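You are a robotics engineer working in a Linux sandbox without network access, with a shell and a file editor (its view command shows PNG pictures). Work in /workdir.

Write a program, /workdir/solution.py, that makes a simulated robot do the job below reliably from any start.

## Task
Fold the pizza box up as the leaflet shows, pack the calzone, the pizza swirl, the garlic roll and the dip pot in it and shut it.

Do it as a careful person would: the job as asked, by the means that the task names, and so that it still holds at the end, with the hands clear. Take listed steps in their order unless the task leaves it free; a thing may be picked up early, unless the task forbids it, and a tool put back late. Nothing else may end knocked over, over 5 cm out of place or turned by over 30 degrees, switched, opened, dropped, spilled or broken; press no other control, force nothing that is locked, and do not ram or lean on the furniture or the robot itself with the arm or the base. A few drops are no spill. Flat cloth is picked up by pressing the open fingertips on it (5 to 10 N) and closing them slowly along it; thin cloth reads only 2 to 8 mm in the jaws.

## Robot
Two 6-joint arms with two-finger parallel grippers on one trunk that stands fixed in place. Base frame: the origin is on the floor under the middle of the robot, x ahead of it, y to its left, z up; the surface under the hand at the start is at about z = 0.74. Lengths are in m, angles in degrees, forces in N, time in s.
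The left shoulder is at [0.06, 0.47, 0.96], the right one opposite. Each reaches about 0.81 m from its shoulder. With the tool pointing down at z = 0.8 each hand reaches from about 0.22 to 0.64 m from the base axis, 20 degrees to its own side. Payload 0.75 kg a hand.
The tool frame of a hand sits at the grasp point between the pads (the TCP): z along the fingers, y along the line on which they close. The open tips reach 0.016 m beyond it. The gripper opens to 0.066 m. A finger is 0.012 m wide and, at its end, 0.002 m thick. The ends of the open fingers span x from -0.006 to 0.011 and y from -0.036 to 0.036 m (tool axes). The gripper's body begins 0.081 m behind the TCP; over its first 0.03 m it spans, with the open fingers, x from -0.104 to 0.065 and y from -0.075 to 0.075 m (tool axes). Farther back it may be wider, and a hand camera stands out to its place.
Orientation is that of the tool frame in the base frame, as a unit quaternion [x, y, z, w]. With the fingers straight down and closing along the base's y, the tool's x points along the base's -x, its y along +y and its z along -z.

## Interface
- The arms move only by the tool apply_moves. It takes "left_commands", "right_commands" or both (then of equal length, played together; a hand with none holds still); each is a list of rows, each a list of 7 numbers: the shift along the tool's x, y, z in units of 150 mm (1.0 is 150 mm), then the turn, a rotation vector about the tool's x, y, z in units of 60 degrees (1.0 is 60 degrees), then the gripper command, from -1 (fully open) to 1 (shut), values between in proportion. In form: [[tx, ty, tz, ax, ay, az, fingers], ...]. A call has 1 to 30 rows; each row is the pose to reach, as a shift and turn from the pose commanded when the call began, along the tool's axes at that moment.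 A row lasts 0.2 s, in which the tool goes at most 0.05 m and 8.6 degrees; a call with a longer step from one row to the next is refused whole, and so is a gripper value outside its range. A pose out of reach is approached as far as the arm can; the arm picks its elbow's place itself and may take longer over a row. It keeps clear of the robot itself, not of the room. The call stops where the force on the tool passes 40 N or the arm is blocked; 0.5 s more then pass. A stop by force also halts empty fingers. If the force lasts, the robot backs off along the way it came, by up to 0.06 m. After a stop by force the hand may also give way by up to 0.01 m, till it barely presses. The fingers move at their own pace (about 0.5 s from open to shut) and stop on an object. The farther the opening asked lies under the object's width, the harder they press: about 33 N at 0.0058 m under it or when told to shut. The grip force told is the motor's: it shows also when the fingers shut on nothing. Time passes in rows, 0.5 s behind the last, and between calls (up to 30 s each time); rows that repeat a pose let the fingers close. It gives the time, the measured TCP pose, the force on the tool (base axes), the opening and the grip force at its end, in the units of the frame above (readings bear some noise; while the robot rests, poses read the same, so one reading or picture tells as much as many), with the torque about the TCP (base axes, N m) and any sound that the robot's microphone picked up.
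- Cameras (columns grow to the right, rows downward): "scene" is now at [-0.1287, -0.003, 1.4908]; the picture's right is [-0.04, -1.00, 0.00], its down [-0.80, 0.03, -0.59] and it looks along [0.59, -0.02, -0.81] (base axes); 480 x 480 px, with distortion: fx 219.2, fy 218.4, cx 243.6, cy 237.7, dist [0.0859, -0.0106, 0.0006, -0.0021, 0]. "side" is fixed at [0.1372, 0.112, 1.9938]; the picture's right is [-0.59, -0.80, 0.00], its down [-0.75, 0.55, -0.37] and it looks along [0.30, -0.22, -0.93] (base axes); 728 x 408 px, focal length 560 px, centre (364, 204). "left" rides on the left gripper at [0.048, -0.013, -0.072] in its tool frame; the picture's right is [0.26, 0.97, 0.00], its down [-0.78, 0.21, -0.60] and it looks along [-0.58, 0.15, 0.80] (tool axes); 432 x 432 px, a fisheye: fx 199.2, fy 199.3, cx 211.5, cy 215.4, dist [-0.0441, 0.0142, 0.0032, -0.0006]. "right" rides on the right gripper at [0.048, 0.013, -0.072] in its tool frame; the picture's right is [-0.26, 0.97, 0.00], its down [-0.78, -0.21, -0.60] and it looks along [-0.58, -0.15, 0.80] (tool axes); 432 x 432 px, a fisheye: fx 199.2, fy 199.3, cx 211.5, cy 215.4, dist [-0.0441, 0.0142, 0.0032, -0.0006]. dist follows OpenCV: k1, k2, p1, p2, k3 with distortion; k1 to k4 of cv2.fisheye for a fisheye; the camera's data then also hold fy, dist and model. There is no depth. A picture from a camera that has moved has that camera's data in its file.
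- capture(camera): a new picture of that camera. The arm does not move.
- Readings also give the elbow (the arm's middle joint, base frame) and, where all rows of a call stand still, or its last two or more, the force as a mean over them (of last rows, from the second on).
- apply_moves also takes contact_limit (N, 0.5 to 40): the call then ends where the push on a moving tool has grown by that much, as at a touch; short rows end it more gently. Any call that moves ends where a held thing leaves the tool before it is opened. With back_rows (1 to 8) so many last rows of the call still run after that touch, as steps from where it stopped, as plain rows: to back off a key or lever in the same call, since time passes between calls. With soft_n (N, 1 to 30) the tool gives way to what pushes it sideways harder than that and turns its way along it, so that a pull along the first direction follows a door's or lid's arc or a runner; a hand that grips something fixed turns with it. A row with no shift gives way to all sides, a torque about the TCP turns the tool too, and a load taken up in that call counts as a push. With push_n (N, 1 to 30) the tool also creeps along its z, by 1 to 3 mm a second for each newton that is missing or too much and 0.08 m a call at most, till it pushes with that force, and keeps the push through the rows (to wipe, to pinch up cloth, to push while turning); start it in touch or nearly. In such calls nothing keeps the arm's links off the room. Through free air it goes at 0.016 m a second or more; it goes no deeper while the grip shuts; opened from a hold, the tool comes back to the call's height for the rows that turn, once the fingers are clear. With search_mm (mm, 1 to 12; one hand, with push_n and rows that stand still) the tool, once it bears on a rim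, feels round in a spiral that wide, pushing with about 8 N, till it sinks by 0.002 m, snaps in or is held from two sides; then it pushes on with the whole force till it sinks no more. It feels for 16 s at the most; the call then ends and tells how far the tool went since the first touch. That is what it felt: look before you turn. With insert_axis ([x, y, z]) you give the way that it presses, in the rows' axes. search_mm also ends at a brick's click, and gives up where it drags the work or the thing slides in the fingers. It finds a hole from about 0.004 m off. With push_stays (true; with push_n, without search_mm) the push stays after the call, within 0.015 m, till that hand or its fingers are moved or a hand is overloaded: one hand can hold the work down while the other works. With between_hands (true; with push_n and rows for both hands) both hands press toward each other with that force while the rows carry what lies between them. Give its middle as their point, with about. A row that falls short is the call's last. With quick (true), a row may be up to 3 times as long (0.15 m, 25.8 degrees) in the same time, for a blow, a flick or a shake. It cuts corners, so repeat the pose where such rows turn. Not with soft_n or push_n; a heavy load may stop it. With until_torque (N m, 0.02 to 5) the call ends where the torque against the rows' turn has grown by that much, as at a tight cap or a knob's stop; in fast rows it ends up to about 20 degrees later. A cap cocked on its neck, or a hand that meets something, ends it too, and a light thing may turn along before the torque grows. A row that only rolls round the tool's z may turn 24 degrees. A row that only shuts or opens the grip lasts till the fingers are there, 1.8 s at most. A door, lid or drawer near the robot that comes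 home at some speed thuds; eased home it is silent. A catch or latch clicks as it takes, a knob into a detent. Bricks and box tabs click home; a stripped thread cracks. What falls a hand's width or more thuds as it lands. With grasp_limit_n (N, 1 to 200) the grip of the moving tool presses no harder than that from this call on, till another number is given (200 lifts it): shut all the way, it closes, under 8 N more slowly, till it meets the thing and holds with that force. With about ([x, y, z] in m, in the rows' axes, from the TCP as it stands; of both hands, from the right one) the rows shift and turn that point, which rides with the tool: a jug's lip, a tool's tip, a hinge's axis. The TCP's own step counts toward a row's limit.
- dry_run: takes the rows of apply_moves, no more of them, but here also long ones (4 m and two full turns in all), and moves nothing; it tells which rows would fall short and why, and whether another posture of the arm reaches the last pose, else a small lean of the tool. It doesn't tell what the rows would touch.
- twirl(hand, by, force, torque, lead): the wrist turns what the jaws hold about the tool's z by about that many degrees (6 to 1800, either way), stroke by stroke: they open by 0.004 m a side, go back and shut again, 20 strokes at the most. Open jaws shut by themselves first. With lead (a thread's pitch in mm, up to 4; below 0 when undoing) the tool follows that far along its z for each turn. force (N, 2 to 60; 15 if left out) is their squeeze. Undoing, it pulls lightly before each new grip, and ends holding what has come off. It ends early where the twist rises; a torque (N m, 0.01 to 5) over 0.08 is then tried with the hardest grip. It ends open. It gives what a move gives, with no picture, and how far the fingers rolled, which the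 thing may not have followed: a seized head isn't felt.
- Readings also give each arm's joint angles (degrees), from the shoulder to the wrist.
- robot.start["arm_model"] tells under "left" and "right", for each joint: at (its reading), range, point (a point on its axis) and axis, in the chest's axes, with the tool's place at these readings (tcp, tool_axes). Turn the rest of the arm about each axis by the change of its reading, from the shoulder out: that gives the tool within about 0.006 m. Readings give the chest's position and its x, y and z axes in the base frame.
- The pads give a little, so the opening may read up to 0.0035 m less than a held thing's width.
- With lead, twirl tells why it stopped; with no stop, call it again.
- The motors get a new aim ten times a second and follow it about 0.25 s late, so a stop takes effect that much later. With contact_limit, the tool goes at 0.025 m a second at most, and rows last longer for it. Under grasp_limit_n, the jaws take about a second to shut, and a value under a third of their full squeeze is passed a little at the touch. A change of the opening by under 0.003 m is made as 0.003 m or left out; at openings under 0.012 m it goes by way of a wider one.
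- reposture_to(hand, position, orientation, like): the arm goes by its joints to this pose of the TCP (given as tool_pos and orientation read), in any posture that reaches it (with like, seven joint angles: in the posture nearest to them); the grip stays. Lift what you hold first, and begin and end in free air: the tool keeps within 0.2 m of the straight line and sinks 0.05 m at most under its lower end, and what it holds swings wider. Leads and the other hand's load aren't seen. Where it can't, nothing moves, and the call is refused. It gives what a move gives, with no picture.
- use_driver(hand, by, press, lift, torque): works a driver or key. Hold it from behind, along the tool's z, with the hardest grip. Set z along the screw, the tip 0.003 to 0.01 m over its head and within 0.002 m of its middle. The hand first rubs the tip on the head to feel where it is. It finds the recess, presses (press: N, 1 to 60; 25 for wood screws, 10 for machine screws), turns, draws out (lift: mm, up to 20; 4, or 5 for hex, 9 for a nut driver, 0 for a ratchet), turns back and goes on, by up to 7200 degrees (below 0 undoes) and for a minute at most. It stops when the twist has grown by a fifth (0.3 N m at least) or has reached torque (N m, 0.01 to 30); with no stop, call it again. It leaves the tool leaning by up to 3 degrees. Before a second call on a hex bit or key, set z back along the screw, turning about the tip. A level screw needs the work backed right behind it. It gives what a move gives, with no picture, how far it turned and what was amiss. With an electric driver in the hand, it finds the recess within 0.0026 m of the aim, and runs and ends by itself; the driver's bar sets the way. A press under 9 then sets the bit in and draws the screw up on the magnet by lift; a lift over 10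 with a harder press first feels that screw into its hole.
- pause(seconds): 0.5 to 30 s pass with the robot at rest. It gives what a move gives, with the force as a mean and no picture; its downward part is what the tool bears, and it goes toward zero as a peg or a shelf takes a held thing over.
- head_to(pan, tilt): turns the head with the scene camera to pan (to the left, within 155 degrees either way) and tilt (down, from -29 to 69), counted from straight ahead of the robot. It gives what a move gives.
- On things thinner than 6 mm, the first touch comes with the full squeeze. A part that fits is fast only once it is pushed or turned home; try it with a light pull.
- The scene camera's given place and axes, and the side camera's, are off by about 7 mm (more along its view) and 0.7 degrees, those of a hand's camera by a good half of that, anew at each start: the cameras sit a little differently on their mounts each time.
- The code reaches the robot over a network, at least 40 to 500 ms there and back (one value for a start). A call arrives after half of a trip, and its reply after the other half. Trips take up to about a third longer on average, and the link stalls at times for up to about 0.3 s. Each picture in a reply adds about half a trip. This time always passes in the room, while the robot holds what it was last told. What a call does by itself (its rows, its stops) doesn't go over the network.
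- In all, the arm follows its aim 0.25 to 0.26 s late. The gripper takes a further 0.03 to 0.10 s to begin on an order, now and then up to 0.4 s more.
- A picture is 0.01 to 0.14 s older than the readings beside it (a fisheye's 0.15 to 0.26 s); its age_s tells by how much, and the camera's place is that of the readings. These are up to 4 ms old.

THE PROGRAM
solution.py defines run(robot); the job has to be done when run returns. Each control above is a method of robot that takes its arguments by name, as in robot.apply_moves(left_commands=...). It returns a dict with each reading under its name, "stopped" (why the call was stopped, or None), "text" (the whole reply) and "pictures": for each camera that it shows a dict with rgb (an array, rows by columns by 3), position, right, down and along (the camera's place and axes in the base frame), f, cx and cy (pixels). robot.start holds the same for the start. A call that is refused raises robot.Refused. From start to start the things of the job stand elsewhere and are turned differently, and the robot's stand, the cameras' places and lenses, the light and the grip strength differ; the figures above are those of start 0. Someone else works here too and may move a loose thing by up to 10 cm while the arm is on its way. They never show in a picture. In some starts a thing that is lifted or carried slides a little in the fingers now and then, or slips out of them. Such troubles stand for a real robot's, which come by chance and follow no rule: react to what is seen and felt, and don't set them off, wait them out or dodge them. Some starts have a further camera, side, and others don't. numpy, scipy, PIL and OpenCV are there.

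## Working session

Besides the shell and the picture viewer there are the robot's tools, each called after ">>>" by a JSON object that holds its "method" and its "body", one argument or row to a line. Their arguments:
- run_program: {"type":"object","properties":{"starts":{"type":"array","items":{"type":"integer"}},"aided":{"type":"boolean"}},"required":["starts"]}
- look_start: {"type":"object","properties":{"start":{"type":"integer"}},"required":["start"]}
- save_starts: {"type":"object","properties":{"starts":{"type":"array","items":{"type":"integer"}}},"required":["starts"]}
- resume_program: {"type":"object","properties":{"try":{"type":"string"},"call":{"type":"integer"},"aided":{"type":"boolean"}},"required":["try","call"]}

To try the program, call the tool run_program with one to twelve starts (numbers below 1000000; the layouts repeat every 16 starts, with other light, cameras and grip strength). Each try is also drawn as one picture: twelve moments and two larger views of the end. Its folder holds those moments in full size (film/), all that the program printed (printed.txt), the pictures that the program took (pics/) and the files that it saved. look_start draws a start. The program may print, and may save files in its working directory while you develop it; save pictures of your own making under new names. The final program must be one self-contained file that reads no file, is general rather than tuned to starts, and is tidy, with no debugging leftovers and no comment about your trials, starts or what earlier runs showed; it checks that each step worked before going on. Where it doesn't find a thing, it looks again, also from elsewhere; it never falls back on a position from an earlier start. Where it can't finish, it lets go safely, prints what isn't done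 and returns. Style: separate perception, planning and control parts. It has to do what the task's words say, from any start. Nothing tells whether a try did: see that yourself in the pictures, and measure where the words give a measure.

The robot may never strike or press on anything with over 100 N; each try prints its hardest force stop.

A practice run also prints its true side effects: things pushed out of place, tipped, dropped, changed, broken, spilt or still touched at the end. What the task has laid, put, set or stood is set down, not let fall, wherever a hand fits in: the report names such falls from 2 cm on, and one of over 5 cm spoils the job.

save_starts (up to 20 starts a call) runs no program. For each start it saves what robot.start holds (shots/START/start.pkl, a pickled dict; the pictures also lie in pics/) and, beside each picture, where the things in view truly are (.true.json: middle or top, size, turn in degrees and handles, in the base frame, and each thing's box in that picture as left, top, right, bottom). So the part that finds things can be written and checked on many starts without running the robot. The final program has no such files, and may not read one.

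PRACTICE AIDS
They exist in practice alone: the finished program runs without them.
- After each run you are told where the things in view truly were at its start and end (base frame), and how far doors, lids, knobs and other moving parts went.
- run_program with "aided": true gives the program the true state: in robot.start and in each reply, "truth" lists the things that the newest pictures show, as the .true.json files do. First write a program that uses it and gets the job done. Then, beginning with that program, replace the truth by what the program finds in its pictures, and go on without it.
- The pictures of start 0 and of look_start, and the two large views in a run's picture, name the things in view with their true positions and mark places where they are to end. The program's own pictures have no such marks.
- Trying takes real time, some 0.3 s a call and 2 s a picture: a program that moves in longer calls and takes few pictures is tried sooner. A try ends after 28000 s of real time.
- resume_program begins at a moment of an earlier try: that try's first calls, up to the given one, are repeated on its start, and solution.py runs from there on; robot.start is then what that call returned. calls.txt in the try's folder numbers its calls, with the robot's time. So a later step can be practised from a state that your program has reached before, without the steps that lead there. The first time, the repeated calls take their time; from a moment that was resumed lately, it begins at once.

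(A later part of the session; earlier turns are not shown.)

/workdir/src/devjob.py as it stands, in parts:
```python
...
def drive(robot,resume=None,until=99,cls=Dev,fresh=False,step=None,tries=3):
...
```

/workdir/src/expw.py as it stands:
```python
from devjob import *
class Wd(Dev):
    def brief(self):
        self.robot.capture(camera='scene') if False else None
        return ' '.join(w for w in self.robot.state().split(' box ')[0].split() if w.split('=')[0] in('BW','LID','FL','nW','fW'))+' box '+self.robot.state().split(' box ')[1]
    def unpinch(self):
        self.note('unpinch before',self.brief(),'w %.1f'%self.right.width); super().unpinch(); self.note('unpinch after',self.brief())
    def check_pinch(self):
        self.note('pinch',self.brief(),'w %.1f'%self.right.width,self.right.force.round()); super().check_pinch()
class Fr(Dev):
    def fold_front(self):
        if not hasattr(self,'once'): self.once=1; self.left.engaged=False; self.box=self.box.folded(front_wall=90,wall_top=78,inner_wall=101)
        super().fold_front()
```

```bash
cd /workdir; cat src/plans.py
```

```text
from food import *

# ---------------------------------------------------------------------------
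# Planning: the tool's poses in each manoeuvre
# ---------------------------------------------------------------------------

OPEN = 66.0
DOWN = np.diag([-1.0, 1.0, -1.0])
CREASE_MOMENT = 140.0
FINGER = ((2, 16), (10, -10), (18, -35), (25, -48), (32, -60))
HAND = np.array([(x, y, z) for x in (-28, 28) for y in (-75, 75) for z in (-81, -125)]
                + [(-104, y, z) for y in (-22, 22) for z in (-81, -125)]
                + [(65, y, z) for y in (-20, 20) for z in (-60, -100)]
                + [(x, y, -225) for x in (-40, 40) for y in (-40, 40)], float)


def fingertip(side=0, width=0.0):
    """The end of a finger's inner face in the tool frame; side 0 is between the two."""
    return np.array([2.5, side * width / 2, 16.0])


@dataclass
class Aim:
    """A tool frame, a jaw opening, and the wrench to exert there (about the TCP, N and N m)."""

    frame: Frame
    width: float
    wrench: np.ndarray = field(default_factory=lambda: np.zeros(6))

    @staticmethod
    def tip_at(point, R, width, side=0, force=(0, 0, 0)):
        return Aim(Frame(R, point - R @ fingertip(side, width)), width).pushing(force, point)

    def pushing(self, force, point=None):
        lever = self.frame.R @ fingertip() if point is None else point - self.frame.p
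        return replace(self, wrench=self.wrench + np.r_[force, np.cross(lever / 1000, force)])

    def twisting(self, torque):
        return replace(self, wrench=self.wrench + np.r_[0, 0, 0, self.frame.R[:, 2] * torque])

    def shifted(self, shift):
        return Aim(self.frame.shifted(shift), self.width)

    def backed(self, distance):
        return self.shifted(-distance * self.frame.R[:, 2])

    def opened(self, width):
        return Aim(self.frame, width)

    def hull(self):
        fingers = [(2.5, side * (self.width / 2 + out), z) for side in (-1, 1) for out, z in FINGER]
        return self.frame(np.r_[fingers, HAND])

    def way_to(self, other, step, swing):
        shift, vector = other.frame.p - self.frame.p, turn_vector(other.frame.R @ self.frame.R.T)
        count = max(1, math.ceil(norm(shift) / step), math.ceil(norm(vector) / swing))
        return [Aim(Frame(turn(vector * s) @ self.frame.R, self.frame.p + shift * s),
                    self.width + (other.width - self.width) * s,
                    self.wrench + (other.wrench - self.wrench) * s)
                for s in np.arange(1, count + 1) / count]


def pointing(z, y):
    """Tool axes with the fingers along z, closing along y."""
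    z = unit(z)
    y = unit(y - z * (y @ z))
    return np.c_[np.cross(y, z), y, z]


def leaning(box, tilt, roll=0.0):
    """The tool leaning towards the box's front; unrolled, it closes across the box with its camera below."""
    return box.frame.R @ turn(-X * tilt) @ pointing(-Z, X) @ turn(Z * roll)


class Manoeuvre:
    """The poses of one piece of work on a box; `option` is one of the ways in which it can be done.

    The wrist has to stay bent by `BEND`, since the force readings are wild where it is straight.
    """

    OPTIONS, BEND = (0,), 7

    def __init__(self, box, option, name=None):
        self.box, self.option, self.name = box, option, name

    def poses(self):
        """The aims that the left and the right arm pass through."""
        return [], []

    def footing(self):
        """Points that need the table under them."""
        return []

    def states(self):
        """The shapes that the box takes on the table."""
        return [self.box]


class Slide(Manoeuvre):
    """Both open fingertips of the right hand on the base, to drag the blank."""

    def aim(self):
        return Aim.tip_at(self.box.frame([0, -10, CARD]), leaning(self.box, 0, 180), OPEN)

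    def hover(self):
        return self.aim().shifted(Z * 100)

    def poses(self):
        return [], [self.aim()]


class Straddle(Manoeuvre):
    """The right hand astride a crease, slanted along it: the inner finger on the parent panel's side."""

    OPTIONS = (0, 10, -10, 20, -20)

    def __init__(self, box, option, name, along=0.0):
        super().__init__(box, option, name)
        self.crease, self.length = box.crease(name) @ Frame(p=Y * along), PANELS[name].length
        self.outer = 1 if name.startswith("near") else -1

    def orientation(self, lean):
        return self.crease.R @ turn(-Y * lean) @ turn(-X * self.option) @ pointing(-Z, self.outer * X)

    def standing(self, inside, lean, width, height=0.0, force=np.zeros(3), share=0.0):
        """The inner fingertip on the parent panel; the outer one bears a share of the force."""
        point = self.crease([-inside, 0, CARD / 2 + height])
        aim = Aim.tip_at(point, self.orientation(lean), width, -self.outer, force * (1 - share))
        return aim.pushing(force * share, aim.frame(fingertip(self.outer, width)))

    def on_flap(self, angle, radius, lean, width, side, press=0.0):
        """One fingertip on its face of the flap (side 1 is the outer one)."""
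        point = self.crease(turn(-Y * angle) @ [radius, 0, -side * CARD / 2])
        return Aim.tip_at(point, self.orientation(lean), width, side * self.outer, -Z * press)

    def gripping(self, angle, depth, lean=None, press=0.0):
        """The flap between the jaws; where the tool leans less than the flap, the jaws part just enough."""
        lean = angle - 90 if lean is None else lean
        gap = (depth + 5) * sin(angle - 90 - lean)
        aim = self.on_flap(angle, self.length - depth, lean, CARD + gap, 1, press)
        return aim if gap > 1 else replace(aim, width=0)

    def hover(self):
        return self.standing(18, 0, OPEN, 116)

    def poses(self):
        return [], [self.gripping(90, 20).opened(26)]


class Handle(Straddle):
    """The grip that steadies the box while its front is folded: on the near side, leaning away from the left hand."""

    OPTIONS = (20,)

    def __init__(self, box, option=20, name="near side"):
        super().__init__(box, option, name, 58)

    def held(self, lift=0.0):
        return self.gripping(90, 20).shifted(Z * lift)


class Lever(Straddle):
    """Levering a raised flap farther up, with this grip, press on the pivot and push along the panel."""

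    BEND = 15
    LEANS = (0, 2.5, 5, 8, 11, 14, 18, 22, 26, 30)
    GRIP, PRESS, PUSH = 9.0, 20.0, 4.0

    def reach(self, angle):
        """How far the flap's edge lies beyond the crease."""
        return self.length * cos(angle) + CARD / 2 * sin(angle)

    def poses(self):
        return [], [self.hover(), *[self.standing(18, lean, OPEN - lean / 2) for lean in (0, 14, 22, 30)]]

    def footing(self):
        return [self.crease([-18, 0, 0]), self.crease([self.length + 2, 0, 0])]


class Prise(Lever):
    """Levering a flat flap off the table, which needs a firm hand that is square to the crease."""

    OPTIONS = (0,)
    LEANS = (-1, 0.5, 2, 3.5, 5, 7, 9) + Lever.LEANS[4:]
    GRIP, PRESS, PUSH = 19.0, 32.0, 7.0

    def poses(self):
        return [], super().poses()[1][:-1]


class Overfold(Straddle):
    """Folding a flap far enough past upright for it to spring back to upright."""

    DEPTH, GOAL = 14.0, 146.0

    def way(self):
        return [self.gripping(angle, self.DEPTH, min(angle - 90, 50), 15 * ((angle - 85) / (self.GOAL - 85)) ** 2)
                for angle in np.linspace(90, self.GOAL, 12)]

    def poses(self):
        return [], [self.hover(), self.gripping(80, self.DEPTH)] + self.way()[1::2]

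    def footing(self):
        return [self.crease([10, 0, 0])]


class Ear(Manoeuvre):
    """The upright right hand on both faces of an ear, while the left one holds the blank down."""

    def __init__(self, box, option, name):
        super().__init__(box, option, name)
        crease = box.crease(name)
        self.up = np.sign(crease.R[2, 1])
        self.hinge, self.out = crease([0, self.up * 8.5, 0]), unit(crease.R[:, 0] * [1, 1, 0])
        self.goal = 163.0 if "front" in name else 175.0
        self.anchor = box.frame([-72 if name == "far front ear" else 72, 185, CARD])

    def aim(self, angle, width, roll=0.0, press=0.0):
        along = turn(-Z * self.up * angle) @ self.out
        R = turn(-Z * self.up * roll) @ pointing(-Z, np.cross(along, Z))
        return Aim.tip_at(self.hinge + along * (PANELS[self.name].length - 17), R, width, force=-Z * press)

    def hold(self):
        return Aim.tip_at(self.anchor, leaning(self.box, 28), 0)

    def poses(self):
        way = [self.aim(angle, 0) for angle in (-40, 0, 45, 90, 135, self.goal)]
        return [self.hold()], [self.aim(-40, 24).shifted(Z * 20)] + way

    def footing(self):
        return [self.anchor]


class Scoop(Manoeuvre):
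    """The lower finger of the open left hand lifts the front, while the right hand tips the box to let it under."""

    ACROSS, LIFT = -57.0, 62.0

    def finger(self, point, tilt):
        R = leaning(self.box, tilt, -90)
        return Aim.tip_at(point, R, OPEN, int(np.sign(R[:, 1] @ self.box.frame.R[:, 1])))

    def under(self, along, height):
        return self.finger(self.box.frame([self.ACROSS, along, height]), 42)

    def behind(self, wall, tilt=42):
        return self.finger(self.box.folded(front_wall=wall).placements()["front wall"]([self.ACROSS, 132.5, 0]), tilt)

    def extent(self):
        """How far the front reaches out."""
        at, back = self.box.placements(), self.box.frame.inverse()
        return max(back(at[name]([0, end, 0]))[1] for name, end in (("wall top", 148), ("inner wall", 201)))

    def way(self):
        """In front of the edge, under it, and on up towards the front wall."""
        edge = self.extent()
        return [self.under(edge + 21, 18), self.under(edge - 27, 16), self.under(edge - 41, min(34, edge - 128))]

    def hover(self):
        return self.under(190, 110)

    def poses(self):
        left = [self.hover(), *self.way(), self.behind(45), self.behind(90)]
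        return left, [Handle(self.box).held(lift).opened(26) for lift in (0, self.LIFT)]


class RollOver(Scoop):
    """One left fingertip behind the front wall and the other behind the inner wall, rolling both over the ears."""

    KEYS = [(45, 14, 30, 50, 0), (60, 14, 32, 52, 20), (75, 14, 32, 52, 50), (90, 16, 32, 50, 55), (90, 45, 32, 50, 58),
            (90, 70, 32, 42, 56), (90, 90, 33, 25), (90, 105, 34, 10), (90, 120, 35, 0), (90, 140, 37, 0)]
    AGAIN = [(90, 70, 20, 42), (90, 100, 14, 35), (90, 125, 12, 30), (90, 150, 12, 25)]

    def aim(self, wall, top, radius, tilt, width=None, share=1.0):
        """Without a given width, the jaws open just so far that the outer finger backs the front wall."""
        first = min(max(top / 2, top - 10), 90)
        at = self.box.folded(front_wall=wall, wall_top=first, inner_wall=top - first).placements()
        inner, hinge = at["inner wall"]([self.ACROSS, 151.3 + radius, 0]), at["front wall"]([self.ACROSS, 96.5, 0])
        R = leaning(self.box, tilt, -90)
        side = -int(np.sign(R[:, 1] @ self.box.frame.R[:, 1]))
        across, normal = -side * R[:, 1], at["front wall"].R[:, 2]
        push = at["inner wall"].R[:, 2] * CREASE_MOMENT / (radius + 3) * share
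        if width is not None:
            return Aim.tip_at(inner, R, width, side, push)
        width = (hinge - inner) @ normal / (across @ normal)
        lever = norm(inner + across * width - hinge) if tilt > 91 - wall else 46
        lack = CREASE_MOMENT * share - np.cross(inner - hinge, push) @ self.box.frame.R[:, 0]
        return Aim.tip_at(inner, R, width, side, push).pushing(normal * max(lack, 0) / lever,
                                                               hinge + at["front wall"].R[:, 1] * lever)

    def entry(self):
        """The shut fingers in front of the inner wall's free edge, and then under it."""
        first, edge = self.aim(*self.KEYS[0]), self.box.placements()["inner wall"]([self.ACROSS, 201, 0])
        return [Aim.tip_at(edge + self.box.frame.R @ [0, ahead, -17], first.frame.R, 0) for ahead in (20, -8)]

    def hover(self):
        return self.under(150, 125)

    def poses(self):
        entry = RollOver(self.box.folded(front_wall=45, curl=0), 0).entry()
        left = [*entry, *[self.aim(*key) for key in self.KEYS[::2]], Seat(self.box, 0).around(10)]
        return left, [Handle(self.box).held().opened(26)]

    def states(self):
        return [self.box.folded(front_wall=min(self.box.angles["front wall"], 45))]


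class Seat(Manoeuvre):
    """Squeezing the rolled wall until its tabs find their slots, and pressing them in from above."""

    def around(self, width):
        R = leaning(self.box, 0, -90)
        side = int(np.sign(R[:, 1] @ self.box.frame.R[:, 1]))
        return Aim.tip_at(self.box.frame([Scoop.ACROSS, 99, 9]), R, width, side)

    def on_top(self):
        return Aim.tip_at(self.box.frame([-20, 90, 52.5]), leaning(self.box, 0, 180), 0)

    def hover(self):
        return self.on_top().shifted(Z * 90).opened(OPEN)

    def poses(self):
        return [], [self.hover(), self.on_top()]


class LidLift(Manoeuvre):
    """The right hand on the flap, creasing the back wall and the lid, while the left one holds the base.

    The keys are angles of the back wall, the lid and the flap, and the seconds for which they are held.
    """

    DEPTH = 18.0
    KEYS = [(0, 0, 70, 0), (30, 8, 50, 0), (60, 8, 25, 0), (91, 8, 5, 0), (91, 38, -15, 10), (88, 22, -40, 0), (60, 16, -35, 0), (44, 15, -5, 0)]

    def aim(self, wall, lid, flap):
        return Straddle(self.box.folded(back_wall=wall, lid=lid), 0, "flap").gripping(flap, self.DEPTH)

    def start(self):
        """The angles at which the flap is taken: it is pinched more upright than it stands where the table is near."""
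        angles, raised = self.box.angles, self.box.raised()
        return angles["back wall"], angles["lid"], max(angles["flap"], max(75 - raised, 45) - raised), 0

    def hover(self):
        """Upright over the lid's end."""
        flat = Straddle(self.box.folded(back_wall=0, lid=0), 0, "flap")
        return flat.standing(70, 0, OPEN, 110).shifted(self.box.crease("flap").p - flat.crease.p)

    def hold(self):
        return Aim.tip_at(self.box.frame([-30, 20, CARD]), leaning(self.box, 38, -90), 0)

    def poses(self):
        return [self.hold()], [self.aim(*key[:3]) for key in self.KEYS]

    def states(self):
        return [self.box.folded(back_wall=wall, lid=lid) for wall, lid, _, _ in self.KEYS[:2]]


class FlapFold(LidLift):
    """Creasing the flap of the raised lid."""

    KEYS = [(40, 14, 10, 0), (45, 12, 60, 0), (35, 5, 129, 10), (44, 15, 76, 0)]

    def states(self):
        return [self.box]


class Wing(FlapFold):
    """The right hand on both faces of a wing, from the raised lid's end.

    As the wing nears the lid, the hand slants away from the flap and draws the lid up against the wing's push.
    """

    OPTIONS, GOAL = (0, 180), 154.0

    def aim(self, angle, width):
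        drawn = {name: np.interp(angle, [90, 140], [self.box.angles[name], goal]) for name, goal in (("back wall", 42), ("lid", 26))}
        box, slant = self.box.folded(**drawn), np.interp(angle, [60, 135], [0, 30])
        crease, end = box.crease(self.name), -box.placements()["lid"].R[:, 1]
        out = crease.R @ turn(-Y * angle) @ X
        R = pointing(-end * cos(slant) - out * sin(slant), np.cross(end, out)) @ turn(Z * self.option)
        return Aim.tip_at(crease.p + end * 39 + out * 26, R, width)

    def hover(self):
        return self.aim(self.box.angles[self.name], OPEN).backed(80)

    def poses(self):
        return [self.hold()], [self.aim(0, OPEN).backed(80), self.aim(0, 50), *[self.aim(angle, 0) for angle in np.linspace(15, self.GOAL, 10)]]


class Closing(Manoeuvre):
    """The right hand pushes the lid over and then backs the box; the left one tucks the flap in."""

    TUCK = [(70, 80), (71, 92), (72, 102), (73, 112), (77, 112), (80, 110)]

    def hold(self):
        return Aim.tip_at(self.box.frame([-35, 93, 51.5]), leaning(self.box, 38, -90), 0)

    def hover(self):
        return self.hold().backed(90)

    def on_lid(self, wall, lid):
        point = self.box.folded(back_wall=wall, lid=lid).placements()["lid"]([20, -239, 0])
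        return Aim.tip_at(point, self.box.frame.R @ turn(X * np.interp(wall, [40, 90], [65, 55])) @ DOWN, 0)

    def backstop(self, gap, rise=0.0):
        return Aim.tip_at(self.box.frame([-15, -98 - gap, 40 + rise]), self.box.frame.R @ turn(X * 50) @ DOWN, 0)

    def corner(self, lid, flap, tilt=None, width=None):
        """One left fingertip on the lid and the other on the flap, or else with the given tilt and opening."""
        at = self.box.folded(back_wall=90, lid=lid, flap=flap).placements()
        upper = at["lid"]([-15, -295, 0])
        if tilt is None:
            span = (at["flap"]([-15, -350, 0]) - upper) @ self.box.frame.R
            tilt, width = atan2(-span[2], span[1]), norm(span)
        R = leaning(self.box, tilt, -90)
        return Aim.tip_at(upper, R, width, int(np.sign(-R[:, 1] @ self.box.frame.R[:, 1])))

    def poses(self):
        left = [self.hold(), self.corner(69, 74, 8, 62).shifted(Z * 40), self.corner(73, 112), self.corner(90, 90, 8, 62)]
        return left, [self.on_lid(*key) for key in ((42, 14), (65, 14), (90, 14), (90, 68))] + [self.backstop(1), self.backstop(30, 40)]


def holding(tilt, bank=0.0):
    """The tool's frame from the foot of a piece of food, heading along x, with the fingertips just off the ground."""
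    R = turn(X * bank) @ turn(-Y * tilt) @ DOWN
    lowest = min((R @ [x, y, 16])[2] for x in (-6, 11) for y in (-30, 30))
    return Frame(R, -(R @ [2.5, 0, 8]) * [1, 1, 0] + Z * (0.5 - lowest))


class Packing(Manoeuvre):
    """The left hand setting the food down; each slot has its place in the box, the tool's heading and its tilt."""

    SLOTS = {"calzone": (-38, 24, 0, 20), "pizza swirl": (35, 36, 10, 20),
             "garlic roll": (35, -30, 15, 31), "dip pot": (-32, -50, 15, 31)}

    def slot(self, food):
        across, along, heading, _ = self.SLOTS[food]
        return self.box.frame @ Frame(turn(Z * (heading - 90)), [across, along, CARD])

    def aim(self, food, hold):
        """A hand that leans far is righted a little, to keep its camera above the other pieces."""
        excess = max(0, atan2(hold.R[0, 2], -hold.R[2, 2]) - 35)
        return Aim(self.slot(food) @ Frame(turn(Y * excess), Z * (1 + 20 * sin(excess))) @ hold, 0)

    def hover(self):
        return Aim.tip_at(self.box.frame([0, 70, 130]), leaning(self.box, 10), OPEN)

    def poses(self):
        aims = [self.aim(food, holding(slot[3])).opened(56) for food, slot in self.SLOTS.items()]
        return aims + [aim.shifted(Z * 70) for aim in aims], []


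@dataclass
class Picking:
    """The left hand round a piece of food, leaning as it will in the box."""

    place: Frame
    hold: Frame
    margin: float = 0.0

    def aim(self):
        return Aim(self.place @ self.hold, OPEN)

    def hover(self):
        return self.aim().backed(70).shifted(Z * 20)


# ---------------------------------------------------------------------------
# Planning: where on the table a manoeuvre is done
# ---------------------------------------------------------------------------


class Planner:
    """Rates places for the box, given as rows of x, y and yaw, by the least margin in millimetres that they leave."""

    AMPLE = 25.0

    def __init__(self, room, shoulders):
        self.room, self.shoulders = room, shoulders

    @staticmethod
    def carried(points, places, anchored=True):
        """Points of a box at the origin, for the box at each place."""
        points, angle = np.reshape(points, (-1, 3)), np.radians(places[:, 2:])
        x = np.cos(angle) * points[:, 0] - np.sin(angle) * points[:, 1] + places[:, :1] * anchored
        y = np.sin(angle) * points[:, 0] + np.cos(angle) * points[:, 1] + places[:, 1:2] * anchored
        return np.stack([x, y, np.broadcast_to(points[:, 2], x.shape)], -1)

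    @staticmethod
    def reach(shoulder, wrists, fingers, jaws, least=Manoeuvre.BEND):
        """The margin to the stretched and the folded arm and to the wrist's limits; `jaws` is None if they may flip."""
        def dot(a, b):
            return (a * b).sum(-1)

        def angle(a, b, axis):
            return np.abs(np.degrees(np.arctan2(dot(np.cross(a, b), axis), dot(a, b))))

        away = wrists - shoulder
        level, distance = np.hypot(away[..., 0], away[..., 1]), np.linalg.norm(away, axis=-1)
        slope = link_slopes(away)[1]
        forearm = away * [1, 1, 0] * (np.cos(slope) / level)[..., None] + Z * np.sin(slope)[..., None]
        bend, pitch = np.degrees(np.arccos(np.clip(dot(forearm, fingers), -1, 1))), np.cross(forearm, fingers)
        margins = [585 - distance, distance - 230, 3 * (bend - least), 3 * (126 - bend), 150 - angle(np.cross(Z, away), pitch, forearm)]
        return np.minimum.reduce(margins + ([] if jaws is None else [2 * (170 - angle(pitch, jaws, fingers))]))

    def clearance(self, points):
        """The margin to the room; a lack of it weighs much more than one of reach."""
        clearance = self.room.clearance(points)
        return 5 + np.minimum(clearance, 5 * clearance)

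    def parts(self, manoeuvre, places):
        corners = [frame(np.c_[PANELS[name].outline, np.zeros(len(PANELS[name].outline))])
                   for box in manoeuvre.states() for name, frame in box.placements().items()]
        footing = manoeuvre.footing() + [manoeuvre.box.frame([x, y, 0]) for x in (-70, 70) for y in (-140, 70)]
        parts = [self.clearance(self.carried(np.vstack(corners), places)), self.room.support(self.carried(footing, places)) + 10]
        for shoulder, aims in zip(self.shoulders, manoeuvre.poses()):
            if aims:
                parts.append(self.clearance(self.carried([aim.hull() for aim in aims], places)))
                fingers, jaws = (self.carried([aim.frame.R[:, i] for aim in aims], places, False) for i in (2, 1))
                wrists = self.carried([aim.backed(WRIST).frame.p for aim in aims], places)
                parts.append(self.reach(shoulder, wrists, fingers, None if isinstance(manoeuvre, Ear) else jaws, manoeuvre.BEND))
        return np.array([part.min(1) for part in parts])

    def margins(self, kind, name, box, places):
        """For each option of a kind of manoeuvre, the margin at each place."""
        origin = replace(box, frame=Frame(p=Z * TABLE))
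        return np.array([self.parts(kind(origin, option, name), places).min(0) for option in kind.OPTIONS])

    def rate(self, work, box, places):
        return np.min([self.margins(kind, name, box, places).max(0) for kind, name in work], 0)

    def manoeuvre(self, kind, name, box, goal=None):
        """The manoeuvre for the box where it is, with the first option that leaves ample margin there and at a goal, or the best."""
        margins = self.margins(kind, name, box, np.array([box.place, (goal or box).place])).min(1)
        return kind(box, kind.OPTIONS[np.minimum(margins, self.AMPLE).argmax()], name)

    def best_place(self, work, box, may_turn=True):
        """The box at the best place for a list of manoeuvres, and the margin there."""
        yaws = range(-36, 37, 6) if may_turn else [box.yaw]
        places = np.stack(np.meshgrid(range(240, 501, 20), range(-380, -39, 20), yaws), -1).reshape(-1, 3)
        for steps in (np.array([7, 7, 2 * may_turn]), None):
            margins = self.rate(work, box, places)
            merit = np.minimum(margins, 1.8 * self.AMPLE) - np.linalg.norm((places - box.place) * [1, 1, 3], axis=1) / 25
            best = merit.argmax()
            if steps is not None:
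                places = places[best] + steps * np.stack(np.meshgrid(*[np.arange(-2, 3)] * 3), -1).reshape(-1, 3)
        return box.at(places[best]), margins[best]

    @staticmethod
    def above(points, things, radius):
        """How far points stay beside or above upright cylinders with these tops."""
        apart = points[..., None, :] - things
        return np.maximum(np.hypot(apart[..., 0], apart[..., 1]) - radius, apart[..., 2]).min(-1)

    def headroom(self, aims, box):
        """For each aim, how far the hand stays from the room and above the box."""
        hulls, rim = np.array([aim.hull() for aim in aims]), placed(box, Edges.PANEL[::3], Edges.POINT[::3])
        return np.minimum(self.above(hulls, rim, 35), self.room.clearance(hulls)).min(-1)

    def picking(self, food, places, box):
        """The way to take a piece of food that is in reach and clear of the platform, the box and the other pieces."""
        place, shoulder, least = places[food], self.shoulders[0], Packing.SLOTS[food][3]
        heading = atan2(*(place.p - shoulder)[1::-1])
        if food == "calzone":
            heading += (place.yaw - heading + 90) % 180 - 90
        rim = placed(box, Edges.PANEL[::3], Edges.POINT[::3])
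        others = np.array([Z * -1e3] + [other.p + Z * 24 for name, other in places.items() if name != food])

        def plan(swing, tilt, bank):
            picking = Picking(Frame(turn(Z * (heading + swing)), place.p), holding(tilt, bank))
            aims = picking.aim(), picking.hover()
            hull, axes = aims[0].hull(), np.array([aim.frame.R for aim in aims])
            reach = self.reach(shoulder, np.array([aim.backed(WRIST).frame.p for aim in aims]), axes[..., 2], axes[..., 1])
            margins = [reach, self.room.surroundings(hull) + 5, self.above(hull, others, 25), self.above(hull, rim, 8), [10]]
            return replace(picking, margin=np.concatenate(margins).min() - 0.05 * abs(swing) - 0.1 * (tilt - least) + 0.25 * bank)

        swings = (0, -10, 10) if food == "calzone" else range(-60, 61, 15)
        options = product(swings, range(least, 48, 3), (0, -6, -12, -18))
        return max((plan(*option) for option in options), key=lambda picking: picking.margin)


def overviews(arm, box, name):
    """Aims high above a crease, from which the hand's camera looks both ways along it."""
    crease = box.crease(name)
    away = (crease([25, 0, 0]) - arm.shoulder) * [1, 1, 0]
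    point = (arm.shoulder + away * min(1, 540 / norm(away))) * [1, 1, 0] + Z * (TABLE + 190)
    found = []
    for heading in (90, 270):
        for offset in (0, 20, -20):
            aim = Aim(Frame(turn(Z * (crease.yaw + heading + offset)) @ DOWN, point), OPEN)
            q = arm.posture(aim.frame)
            if q is not None and abs(q[5]) < 170:
                found.append((-abs(q[5] - arm.wanted[5]), aim))
                break
    return [aim for _, aim in sorted(found, key=lambda item: item[0])]


def lookout(arm, point):
    """An aim from which the hand's camera looks down on a point, or as near to that as the arm reaches."""
    away = (point - arm.shoulder) * [1, 1, 0]
    over = (arm.shoulder + unit(away) * np.clip(norm(away) - 10, 260, 545)) * [1, 1, 0] + Z * (TABLE + 155)
    return Aim(Frame(turn(Z * atan2(away[1], away[0])) @ DOWN, over), OPEN)


def calibration_poses(arm, blank, room, count=10):
    """Tool frames from which a hand's camera sees the blank, in postures as unlike each other as can be."""
    random, found = np.random.default_rng(1), []
    along, lean = ((-220, 60), (-30, 30)) if arm.name == "right" else ((-40, 100), (-50, 5))
    for _ in range(20000):
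        target = blank.frame([random.uniform(-30, 30), random.uniform(*along), 0])
        R = turn(X * random.uniform(*lean)) @ turn(Y * random.uniform(-30, 25)) @ turn(Z * random.uniform(-150, 150)) @ DOWN
        sight = R @ arm.seat.R[:, 2]
        aim = Aim(Frame(R, target + sight / sight[2] * random.uniform(200, 260) - R @ arm.seat.p), OPEN)
        if (sight[2] < -0.6 and aim.hull()[:, 2].min() > TABLE + 105 and room.clearance(aim.hull()).min() > 60
                and 270 < norm(aim.backed(WRIST).frame.p - arm.shoulder) < 560):
            q = arm.posture(aim.frame)
            if q is not None and 18 < q[4] < 115 and abs(q[3]) < 90 and abs(q[5]) < 160:
                found.append((q, aim))
        if len(found) == 120:
            break
    if len(found) < count:
        raise Failure(f"the {arm.name} hand cannot look at the blank")
    postures, chosen = np.array([q for q, _ in found]) / [15, 15, 20, 25, 20, 60], [0]
    while len(chosen) < count:
        chosen.append(int(np.linalg.norm(postures[:, None] - postures[chosen], axis=2).min(1).argmax()))
    return [found[i][1] for i in sorted(chosen, key=lambda i: postures[i, 5])]
```

```bash
cd /workdir; cat > solution.py <<'E'
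import sys; sys.path.insert(0,'/workdir/src')
from expw import *
def run(robot): drive(robot,resume='089_start96/ck_7.pkl',until=8,cls=Fr,tries=3,fresh=634)
E
```

```text
(no output)
```

>>> {"method": "resume_program", "body": {
  "try": "089_start96",
  "call": 634,
  "aided": true
}}

```text
start 96: the program ran to its end; ended at 2990 s after 923 calls; force stops 0; side effects: none; picture: runs/092_start96/film.png
truly, at the start (base frame, m): pizza box middle [0.423, -0.202, 0.741], turned -170.0 degrees; calzone middle [0.406, 0.088, 0.762], turned -84.0 degrees; pizza box inside top [0.424, -0.204, 0.743], turned -170.0 degrees; pizza swirl middle [0.486, 0.088, 0.76], turned -50.0 degrees; garlic roll middle [0.566, 0.088, 0.762], turned -90.0 degrees; dip pot middle [0.644, 0.089, 0.762], turned -80.0 degrees; folded class t-shirt middle [0.526, 0.273, 0.791], turned -90.0 degrees; folded class t-shirt middle [0.528, 0.28, 0.771], turned -89.0 degrees; cooling board middle [0.526, 0.088, 0.745], turned -90.0 degrees; folded class t-shirt middle [0.516, 0.274, 0.75], turned -91.0 degrees; pizza box inner wall middle [0.394, -0.03, 0.741], turned to 0.0 degrees (shut 90.0, open 0.0); pizza box wall top middle [0.399, -0.056, 0.741], turned to -0.0 degrees (shut 90.0, open 0.0); pizza box right front ear middle [0.289, -0.101, 0.741], turned to -0.0 degrees (shut 90.0, open 0.0); pizza box right side middle [0.309, -0.221, 0.741], turned to 0.0 degrees (shut 90.0, open 0.0); pizza box front wall middle [0.403, -0.083, 0.741], turned to -0.0 degrees (shut 90.0, open 0.0); pizza box left front ear middle [0.517, -0.062, 0.741], turned to -0.0 degrees (shut 90.0, open 0.0)
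truly, at the end (base frame, m): pizza box middle [0.415, -0.131, 0.741], turned -170.0 degrees; calzone middle [0.406, 0.088, 0.762], turned -84.0 degrees; pizza box inside top [0.415, -0.133, 0.743], turned -170.0 degrees; pizza swirl middle [0.486, 0.088, 0.76], turned -50.0 degrees; garlic roll middle [0.566, 0.088, 0.762], turned -90.0 degrees; dip pot middle [0.644, 0.089, 0.762], turned -80.0 degrees; pizza box right lid wing middle [0.352, -0.385, 0.742], turned to 0.3 degrees (shut 90.0, open 0.0); pizza box lid flap middle [0.474, -0.473, 0.742], turned to 0.0 degrees (shut 90.0, open 0.0); pizza box lid middle [0.455, -0.364, 0.741], turned to -0.0 degrees (shut 90.0, open 0.0); pizza box right back ear middle [0.368, -0.236, 0.765], turned to 86.5 degrees (shut 90.0, open 0.0); folded class t-shirt middle [0.526, 0.273, 0.791], turned -90.0 degrees; pizza box back wall middle [0.435, -0.25, 0.741], turned to -0.0 degrees (shut 90.0, open 0.0); pizza box left lid wing middle [0.56, -0.349, 0.742], turned to 0.1 degrees (shut 90.0, open 0.0); folded class t-shirt middle [0.528, 0.28, 0.771], turned -89.0 degrees; folded class t-shirt middle [0.516, 0.274, 0.75], turned -91.0 degrees; pizza box left back ear middle [0.495, -0.215, 0.766], turned to 83.8 degrees (shut 90.0, open 0.0)
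truly, parts that move: pizza box inner wall turns from 90 (shut) to 0 (open) degrees: 0 at the start, 0 to 136.6 on the way, 81.3 at the end; pizza box wall top turns from 90 (shut) to 0 (open) degrees: -0 at the start, -0 to 63.6 on the way, 29.4 at the end; pizza box right front ear turns from 90 (shut) to 0 (open) degrees: -0 at the start, -0 to 94.4 on the way, 89.5 at the end; pizza box right side turns from 90 (shut) to 0 (open) degrees: 0 at the start, 0 to 92 on the way, 91.9 at the end; pizza box front wall turns from 90 (shut) to 0 (open) degrees: -0 at the start, -0 to 90.6 on the way, 42.6 at the end; pizza box left front ear turns from 90 (shut) to 0 (open) degrees: -0 at the start, -0 to 89.1 on the way, 89 at the end; pizza box right back ear turns from 90 (shut) to 0 (open) degrees: 86.4 at the start, 86.4 to 86.5 on the way, 86.5 at the end; pizza box back wall turns from 90 (shut) to 0 (open) degrees: 0.1 at the start, -0.9 to 4.2 on the way, -0 at the end
FAIL lock the front wall 1095 the box is not where it was approach
FAIL lock the front wall 1207 the box is not where it was approach
FAIL lock the front wall 1554 the right hand does not hold the card carry
1557 t2990 END lock the front wall  | IW=81 WT=29 nFE=90 nS=92 FW=43 fFE=89 nBE=86 fS=89 fBE=84 box 415 -131 741 yaw 10 tilt 0
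wall 900
```

```bash
cd /workdir; cat runs/092_start96/detail.txt | cut -c1-220; cat /tmp/ro.py; cat dev/log.py
```

```text
634 t1139 station Seat [ 346. -126.   10.] -> [ 393. -133.    8.]
638 t1147 look 1 at [ 346.  -126.    10.1] moved [0.  0.  0.1] err [-0.3 -1.5 -0.4] 
654 t1167 look 1 at [ 393.  -132.     8.8] moved [0.  1.  0.8] err [  0.2 -12.2  -0.5] 
667 t1189 look 2 at [ 389.  -130.     9.2] moved [-4.2 14.2  0.9] err [-0.3 -3.3 -0.1] FW 48(-3) WT 40(+12) IW 65(-13) 
670 t1196 look 1 at [ 389.  -130.     9.2] moved [0.3 3.3 0.1] err [-0.6 -2.7 -0.2] 
682 t1213 look 1 at [ 347.  -138.     8.8] moved [1.  2.  0.8] err [ 2.3 -5.9 -0.4] 
698 STOP stopped in row 5 (left hand): the held thing left the tool; the commanded pose is now the measured one
699 STOP stopped in row 1 (left hand): the held thing left the tool; the commanded pose is now the measured one
734 t1334 look 2 at [ 351.  -142.     8.5] moved [1.7 1.9 0.1] err [-2.4 -2.9  0.2] FW 52(-1) WT 26(+18) IW 71(-27) BAD
737 t1342 look 1 at [ 351.  -142.     8.5] moved [ 2.4  2.9 -0.2] err [-0.5 -2.7 -0.6] 
750 t1361 look 1 at [ 352.  -143.     8.5] moved [1.5 1.7 0.6] err [ 4.8 -2.1  0.1] 
799 t1479 look 2 at [ 349.  -139.     9.8] moved [-7.8  6.1  1.2] err [ 1.2 -1.9 -0.6] FW 53(-3) WT 25(+24) IW 80(-32) BAD
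802 t1487 look 1 at [ 349.  -139.     9.8] moved [-1.2  1.9  0.6] err [-1.2 -2.2 -0.8] 
815 t1505 look 1 at [ 348.  -141.    10.1] moved [0.2 0.2 1.1] err [ 3.9 -2.7 -0.1] 
864 t1623 look 2 at [ 348.  -137.    10.7] moved [-3.9  6.7  0.7] err [ 0.4 -2.8 -0.4] FW 53(-5) WT 26(+27) IW 81(-29) BAD
867 t1631 look 1 at [ 348.  -137.    10.7] moved [-0.4  2.8  0.4] err [-1.5 -2.3 -0.8] 
879 t1648 look 1 at [ 349.  -138.    10.4] moved [2.5 1.3 0.5] err [ 0.4 -2.9 -0.3] 
928 t1765 look 2 at [ 347.  -132.    11.5] moved [-2.4  8.9  1.4] err [ 0.8 -2.3 -0.3] FW 52(-6) WT 24(+30) IW 82(-27) BAD
928 t1765 station RollOver [ 347.8 -134.3   11.2] -> [ 346. -140.    8.]
931 t1771 look 1 at [ 347.  -132.    11.5] moved [-0.8  2.3  0.3] err [-0.2 -0.2 -0.3] 
947 t1793 look 1 at [ 349.  -140.     8.2] moved [3.  0.  0.2] err [-1.7 -2.4 -0.4] 
960 t1810 look 1 at [ 347.  -140.     8.5] moved [-0.3  2.4  0.7] err [ 2.4 -4.  -0.9] 
975 STOP stopped in row 5 (left hand): the held thing left the tool; the commanded pose is now the measured one
1009 t1928 look 2 at [ 349.  -139.     8.8] moved [-0.4  5.   1.2] err [ 0.9 -2.4 -0.2] FW 52(-6) WT 25(+30) IW 82(-27) BAD
1012 t1936 look 1 at [ 349.  -139.     8.8] moved [-0.9  2.4  0.2] err [-0.8 -1.8 -0.5] 
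1026 t1955 look 1 at [ 350.  -139.     8.8] moved [1.8 1.8 0.5] err [ 0.5 -4.  -0.3] 
1073 t2069 look 2 at [ 349.  -135.     9.7] moved [-1.5  8.   1.2] err [ 0.5 -2.7 -0.2] FW 52(-6) WT 25(+30) IW 82(-27) BAD
1076 t2077 look 1 at [ 349.  -135.     9.7] moved [-0.5  2.7  0.2] err [-1.5 -2.1 -0.4] 
1095 t2109 FAIL lock the front wall the box is not where it was ['fold_front', 'fold_front', 'approach'] IW=81 WT=25 nFE=89 nS=92 FW=52 fFE=89 nBE=86 fS=89 fBE=84 box 344 -136 741 yaw 11 tilt 0
1102 t2128 look 2 at [ 344.  -136.    10.7] moved [1.9 2.  0.2] err [-0.2 -1.9 -0.1] FW 52(-4) WT 25(+27) IW 81(-29) BAD
1105 t2136 look 1 at [ 344.  -136.    10.7] moved [0.2 1.9 0.1] err [-1.  -2.  -0.2] 
1119 t2155 look 1 at [ 344.  -137.    11.3] moved [1.  1.  0.9] err [ 5.1 -1.9 -0.2] 
1167 t2273 look 2 at [ 341.  -130.    12.3] moved [-8.1  8.9  1.1] err [ 1.5 -2.7 -0.2] FW 52(+35) WT 24(+54) IW 82(-3) BAD
1167 t2273 station RollOver [ 342.5 -132.7   12.1] -> [ 346. -140.    8.]
1170 t2280 look 1 at [ 341.  -130.    12.3] moved [-1.5  2.7  0.2] err [ 0.2 -1.3 -0.2] 
1186 t2301 look 1 at [ 347.  -138.     8.2] moved [1.  2.  0.2] err [-0.6 -2.  -0.5] 
1207 t2335 FAIL lock the front wall the box is not where it was ['fold_front', 'fold_front', 'approach'] IW=81 WT=24 nFE=89 nS=91 FW=52 fFE=89 nBE=86 fS=89 fBE=84 box 348 -139 741 yaw 9 tilt 0
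1214 t2353 look 2 at [ 348.  -139.     8.8] moved [2.5 2.2 0.2] err [-1.7 -2.2 -0.2] FW 52(-2) WT 24(+24) IW 81(-33) BAD
1217 t2362 look 1 at [ 348.  -139.     8.8] moved [1.7 2.2 0.2] err [-1.2 -2.3 -0.6] 
1231 t2381 look 1 at [ 347.  -139.     9.1] moved [0.2 2.3 0.9] err [ 1.4 -1.6 -0.1] 
1280 t2498 look 2 at [ 343.  -133.    10.1] moved [-5.4  7.6  1.1] err [ 1.9 -2.5 -0.5] FW 52(-5) WT 24(+28) IW 82(-29) BAD
1283 t2506 look 1 at [ 343.  -133.    10.1] moved [-1.9  2.5  0.5] err [-0.9 -2.6 -0.3] 
1297 t2525 look 1 at [ 342.  -134.    10.8] moved [-0.1  1.6  1. ] err [ 6.6 -5.4 -0. ] 
1315 STOP stopped in row 3 (left hand): the held thing left the tool; the commanded pose is now the measured one
1336 t2605 station Seat [ 348.6 -139.4   10.7] -> [ 393. -140.    8.]
1340 t2613 look 1 at [ 346.  -135.    10.5] moved [-2.6  4.4 -0.2] err [ 0.5 -0.5 -1. ] 
1356 t2633 look 1 at [ 394.  -141.     8.5] moved [ 1.  -1.   0.5] err [  1.3 -14.3  -0.3] BAD
1369 t2656 look 2 at [ 392.  -141.     8.8] moved [-3.3 14.3  0.6] err [-1.8 -2.5  0. ] FW 52(-4) WT 29(+24) IW 82(-28) BAD
1372 t2663 look 1 at [ 392.  -141.     8.8] moved [ 1.8  2.5 -0. ] err [-1.3 -2.1 -0.1] 
1386 t2682 look 1 at [ 345.  -138.     9.1] moved [-1.   2.   1.1] err [ 1.1 -2.1 -0.5] 
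1400 STOP stopped in row 6 (left hand): the held thing left the tool; the commanded pose is now the measured one
1426 t2762 station Seat [ 346.1 -140.1    8.6] -> [ 393. -140.    8.]
1430 t2770 look 1 at [ 347.  -137.     9.5] moved [0.9 3.1 0.9] err [-0.2 -1.1 -0.4] 
1446 t2791 look 1 at [ 396.  -138.     8.2] moved [3.  2.  0.2] err [  1.6 -14.9  -0.2] BAD
1460 t2814 look 2 at [ 395.  -138.     8.5] moved [-2.6 14.9  0.5] err [-2.2 -3.  -0.1] FW 52(-4) WT 29(+24) IW 82(-28) BAD
1463 t2822 look 1 at [ 395.  -138.     8.5] moved [2.2 3.  0.1] err [-1.2 -2.6 -0.4] 
1477 t2841 look 1 at [ 347.  -140.     9.2] moved [1.  0.  1.2] err [ 3.2 -2.1 -0.5] 
1511 t2915 station Seat [ 350.2 -142.1    8.7] -> [ 393. -140.    8.]
1515 t2923 look 1 at [ 348.  -139.     9.1] moved [-2.2  3.1  0.4] err [-0.2 -1.  -0.1] 
1527 TEXT right hand out of reach, approached as far as the arm can: row 1 (row 1: the arm can't take that pose from thi
1532 t2944 look 1 at [ 394.  -138.     7.9] moved [ 1.   2.  -0.1] err [  0.9 -12.7   0.7] 
1544 t2965 look 2 at [ 393.  -135.     8.2] moved [-1.9 15.7 -0.4] err [-2.4 -3.3  0.1] FW 42(-7) WT 29(+29) IW 82(-23) BAD
1547 t2972 look 1 at [ 393.  -135.     8.2] moved [ 2.4  3.3 -0.1] err [-1.8 -2.7 -0. ] 
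1554 t2982 FAIL lock the front wall the right hand does not hold the card ['fold_front', 'fold_front', 'carry'] IW=81 WT=29 nFE=90 nS=92 FW=43 fFE=89 nBE=86 fS=89 fBE=84 box 415 -131 741 yaw 10 tilt 0
import pickle,glob,sys
sys.path.insert(0,'/workdir/src')
from devjob import *
for r in sorted(g for a in sys.argv[1:] for g in glob.glob('/workdir/runs/'+a+'*')):
    try: log=pickle.load(open(r+'/log.pkl','rb'))
    except: continue
    S={}; rows=[]; on=False; y0=None
    for i,(c,n,k,rep) in enumerate(log):
        for t in rep.get('truth') or []:
            if 'now' in t: S[SHORT.get(t['name'].replace('pizza box ',''))]=t['now']
            if t['name']=='pizza box': B=t
        if 'left_commands' in k and k.get('grasp_limit_n')==200 and S.get('FW',0)>55:
            if len(k['left_commands'])==14: break
            if y0 is None: y0=B['centre'][1]; tilt=B['tilt']; c0=c; side=(S['nS'],S['fS'])
            F=rep['left_ft_force']
            if S['FW']>87: rows.append('%d,%d:%2.0f/%2.0f e%d y%d'%(F[1],F[2],S['WT'],S['IW'],S['nFE'],round(1000*(B['centre'][1]-y0))))
    if rows: print(r.split('/')[-1].replace('start',''),'t%.0f s%.0f'%(tilt,side[0]),' | '.join(rows[-6:-1]))
import sys,pickle; sys.path.insert(0,'/workdir/src')
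from harness import *
run,a,b=sys.argv[1],int(sys.argv[2]),int(sys.argv[3]); keys=sys.argv[4].split(',') if len(sys.argv)>4 else None
log=pickle.load(open(f'/workdir/runs/{run}/log.pkl','rb')); T={}; last={}; C={}
def rd(r,h): return Frame(Rotation.from_quat(r[h+'_orientation']).as_matrix(),1000*np.array(r[h+'_tool_pos']))
for c,n,k,r in log:
    for t in r.get('truth') or []: T[SHORT.get(t['name'].replace('pizza box ',''),t['name'])]=t
    for h in('left','right'):
        if h not in C: C[h]=rd(r,h)
        if h+'_commands' in k: w=np.array(k[h+'_commands'][-1]); C[h]=rd(r,h) if r.get('stopped') else C[h]@Frame(turn(60*w[3:6]),150*w[:3])
    if not a<=c<=b or n=='capture':continue
    h='left' if 'left_commands' in k else 'right' if 'right_commands' in k else None
    s=''
    if h:
        p=1000*np.array(r[h+'_tool_pos']); s='%s%d %d,%d,%d F%s w%.0f/%.0f'%(h[0],len(k[h+'_commands']),p[0],p[1],p[2]-740,','.join('%.0f'%v for v in r.get(h+'_mean force',r[h+'_ft_force'])),1000*r[h+'_grip_width'],r[h+'_finger_force'])
        s+=' c%d,%d,%d'%tuple(np.round(C[h].p-p))
    else: s=n+str(k.get('seconds',''))
    cur={q:round(t['now']) for q,t in T.items() if 'now' in t and (not keys or q in keys)}; t=T['pizza box']; cur['box']='%d,%d,%d,y%d,t%d'%(*[round(1000*v) for v in t['centre']],(t['yaw']+360)%360-180,t['tilt'])
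    print(c,s,*['%s=%s'%(q,v) for q,v in cur.items() if last.get(q,0)!=v],'STOP' if r.get('stopped') else ''); last=cur
```

```bash
cd /workdir; python dev/log.py 092_start96 682 732 FW,WT,IW,nFE,fFE; cat src/box.py | sed -n 1,70p
```

```text
683 l10 272,14,112 F0,-2,3 w66/0 c-1,6,-17 IW=65 nFE=90 WT=40 FW=48 fFE=89 box=347,-138,743,y9,t1 
684 l4 276,-22,78 F-2,8,5 w66/0 c-2,0,-13 box=347,-138,743,y9,t2 
685 l2 274,-23,69 F-4,8,3 w66/0 c-3,1,-12 
686 l2 274,-24,75 F3,-7,-6 w66/0 c-1,3,-4 
687 l5 278,-37,60 F-2,8,5 w66/0 c-3,1,-13 box=347,-138,744,y9,t2 
688 l2 276,-37,55 F-5,8,4 w66/0 c-3,2,-12 
689 l3 278,-44,65 F0,2,-7 w66/0 c0,-3,5 FW=61 
690 l2 277,-44,66 F-1,4,-3 w66/0 c0,-1,-1 FW=62 
691 l3 280,-52,70 F-5,10,3 w66/0 c-2,-2,-9 FW=76 box=348,-139,744,y9,t2 
692 l2 279,-53,70 F-4,9,4 w66/0 c-2,-2,-9 FW=78 
693 l3 282,-61,71 F-5,13,5 w66/0 c-3,-3,-8 FW=90 box=349,-139,744,y8,t2 
694 l2 283,-62,71 F-5,15,5 w66/0 c-6,-5,-7 box=349,-140,744,y8,t2 
695 l6 282,-52,57 F-3,9,4 w35/1 c-9,-2,-12 nFE=92 FW=84 box=352,-143,744,y8,t2 
696 l6 281,-48,44 F-1,5,11 w28/4 c-14,13,-31 IW=90 WT=48 box=351,-142,744,y8,t2 
697 l5 280,-48,42 F-1,4,8 w22/4 c-12,12,-27 IW=99 nFE=90 WT=56 FW=88 box=350,-140,745,y9,t3 
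698 l5 279,-50,42 F-2,8,8 w17/6 c0,0,0 WT=60 box=349,-140,745,y9,t3 STOP
699 l1 279,-51,41 F3,-5,1 w17/5 c0,0,0 WT=62 STOP
700 l1 279,-50,40 F0,6,12 w17/6 c-11,7,-20 IW=100 WT=64 
701 l10 282,-66,35 F-8,21,2 w40/1 c0,-1,-2 IW=88 WT=54 FW=85 box=349,-140,744,y9,t2 
702 l2 284,-67,37 F7,-18,-1 w40/2 c3,-5,16 IW=86 WT=51 FW=88 box=350,-140,744,y9,t2 
703 l3 286,-65,35 F7,-18,0 w32/2 c0,-1,2 IW=90 WT=54 FW=90 box=351,-141,743,y8,t1 
704 l2 286,-65,35 F-4,15,-1 w32/2 c-4,-5,4 
705 l4 284,-66,17 F3,-6,7 w32/24 c-5,1,-8 IW=106 WT=39 FW=86 
706 l2 283,-66,17 F8,-18,-2 w32/24 c-1,-2,6 IW=108 WT=37 box=351,-141,744,y9,t2 
707 l2 282,-65,17 F9,-25,-8 w32/23 c3,-2,14 IW=109 WT=36 box=350,-140,743,y9,t1 
708 l2 285,-65,24 F7,-15,-1 w39/24 c4,-6,17 IW=108 nFE=89 WT=18 FW=80 box=352,-140,744,y8,t1 
709 l14 279,-60,23 F1,-7,0 w38/29 c6,7,0 IW=116 WT=9 box=347,-135,743,y9,t0 
710 pause5 IW=117 WT=8 
711 pause5 IW=118 WT=7 box=347,-134,743,y9,t0 
712 pause5 
713 pause5 IW=119 box=347,-134,743,y9,t1 
714 l16 280,-60,18 F-2,-2,15 w36/29 c0,20,-29 IW=123 WT=5 FW=82 box=347,-135,742,y9,t0 
715 l21 280,-60,17 F4,-15,8 w37/10 c2,15,-19 IW=114 WT=15 box=347,-134,742,y9,t0 
716 l4 283,-52,20 F5,-15,-5 w44/0 c2,-2,8 IW=72 WT=26 FW=66 box=350,-137,742,y9,t0 
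717 l8 282,-50,24 F6,-16,-2 w38/33 c3,-5,16 IW=82 WT=16 FW=67 box=350,-138,743,y9,t0 
718 l17 282,-44,18 F-6,13,19 w38/33 c-2,6,-24 IW=83 WT=26 FW=57 box=351,-140,742,y9,t0 
719 l21 282,-45,18 F-5,11,12 w38/7 c-1,1,-14 WT=27 FW=56 box=351,-141,742,y9,t0 
720 l4 285,-48,18 F-6,14,7 w45/0 c-1,-2,-7 IW=72 WT=26 box=352,-142,742,y9,t0 
721 l9 284,-51,32 F-1,2,-0 w36/33 c2,-5,12 IW=71 WT=16 FW=66 box=351,-142,742,y9,t0 
722 l17 285,-45,27 F-3,9,25 w36/33 c-5,7,-31 IW=72 WT=26 FW=57 box=352,-143,742,y9,t0 
723 l21 284,-44,18 F2,-2,12 w34/6 c-3,1,-12 IW=71 WT=27 FW=56 
724 l5 286,-49,21 F-5,12,0 w66/0 c-1,-3,3 WT=26 FW=52 box=352,-143,741,y8,t0 
725 l5 287,-54,133 F-1,3,-4 w66/0 c-1,-2,10 box=351,-142,742,y8,t0 
726 r5 268,-213,46 F-1,-3,-1 w24/0 c-4,1,-5 
727 r4 269,-230,107 F2,2,-4 w24/0 c-1,0,-4 
728 l17 332,492,291 F7,-1,4 w66/0 c-3,1,4 
729 r20 333,-22,186 F-6,-13,-1 w66/0 c-7,4,-8 
730 pause0.5 
732 r26 335,-21,186 F2,4,1 w66/0 c-9,3,-4 
from geometry import *

# ---------------------------------------------------------------------------
# The box. Its frame has its origin on the table under the middle of the base,
# x towards the far side wall and y towards the front wall.
# ---------------------------------------------------------------------------

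CARD = 3.0
CURL = ("wall top", "inner wall")
SIDES = ("far side", "near side")
WINGS = ("far wing", "near wing")
EARS = ("near back ear", "far back ear", "near front ear", "far front ear")


def mirrored(outline):
    return [(-x, y) for x, y in outline][::-1]


def symmetric(half):
    return half + mirrored(half)


@dataclass
class Panel:
    """A panel of the flat blank: where it hinges, which way and how far it extends, its outline."""

    parent: str | None
    hinge: tuple
    outward: tuple
    length: float
    outline: list


def blank_panels():
    side = [(91.5, -93), (139.6, -93), (139.6, 93), (91.5, 93)]
    front_ear = [(94.3, 93), (138.2, 93), (138.2, 133), (128, 152), (94.3, 152)]
    back_ear = [(94.3, -147), (128, -147), (138.2, -129), (138.2, -93), (94.3, -93)]
    wing = [(86.2, -321), (126, -306), (126, -193), (120, -178), (112, -166), (103, -156.5), (94, -151), (86.2, -149)]
    inner = [(87.5, 151.3), (87, 198.5), (67, 198.5), (66, 201.2), (35, 201.2), (34, 198.5)]
    panels = {
        "base": Panel(None, (0, 0), (1, 0), 0, symmetric([(91.5, -96.5), (91.5, 96.5)])),
        "front wall": Panel("base", (0, 96.5), (0, 1), 48.2, symmetric([(92.5, 96.5), (92.5, 144.7)])),
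        "wall top": Panel("front wall", (0, 144.7), (0, 1), 6.6, symmetric([(89, 144.7), (89, 151.3)])),
        "inner wall": Panel("wall top", (0, 151.3), (0, 1), 47.2, symmetric(inner)),
        "back wall": Panel("base", (0, -96.5), (0, -1), 47.5, symmetric([(91.5, -144), (91.5, -96.5)])),
        "lid": Panel("back wall", (0, -144), (0, -1), 184, symmetric([(86.2, -328), (86.2, -144)])),
        "flap": Panel("lid", (0, -328), (0, -1), 39, symmetric([(69, -367), (81, -328)])),
    }
    for end, s, shape in (("far", 1, list), ("near", -1, mirrored)):
        panels[f"{end} side"] = Panel("base", (s * 91.5, 0), (s, 0), 48.1, shape(side))
        panels[f"{end} front ear"] = Panel(f"{end} side", (s * 116, 93), (0, 1), 59, shape(front_ear))
        panels[f"{end} back ear"] = Panel(f"{end} side", (s * 116, -93), (0, -1), 54, shape(back_ear))
        panels[f"{end} wing"] = Panel("lid", (s * 86.2, -250), (s, 0), 39.8, shape(wing))
    return panels


PANELS = blank_panels()


@dataclass
class Box:
    """Where the box is and how far each crease is folded; `unsure` holds the span of each angle that has to be seen again."""

    frame: Frame
    angles: dict = field(default_factory=lambda: {name: 0.0 for name in PANELS if name != "base"})
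    unsure: dict = field(default_factory=dict)

    def placements(self):
        """For each panel, the frame that carries points of the flat blank to their present places."""
        frames = {"base": self.frame}
```

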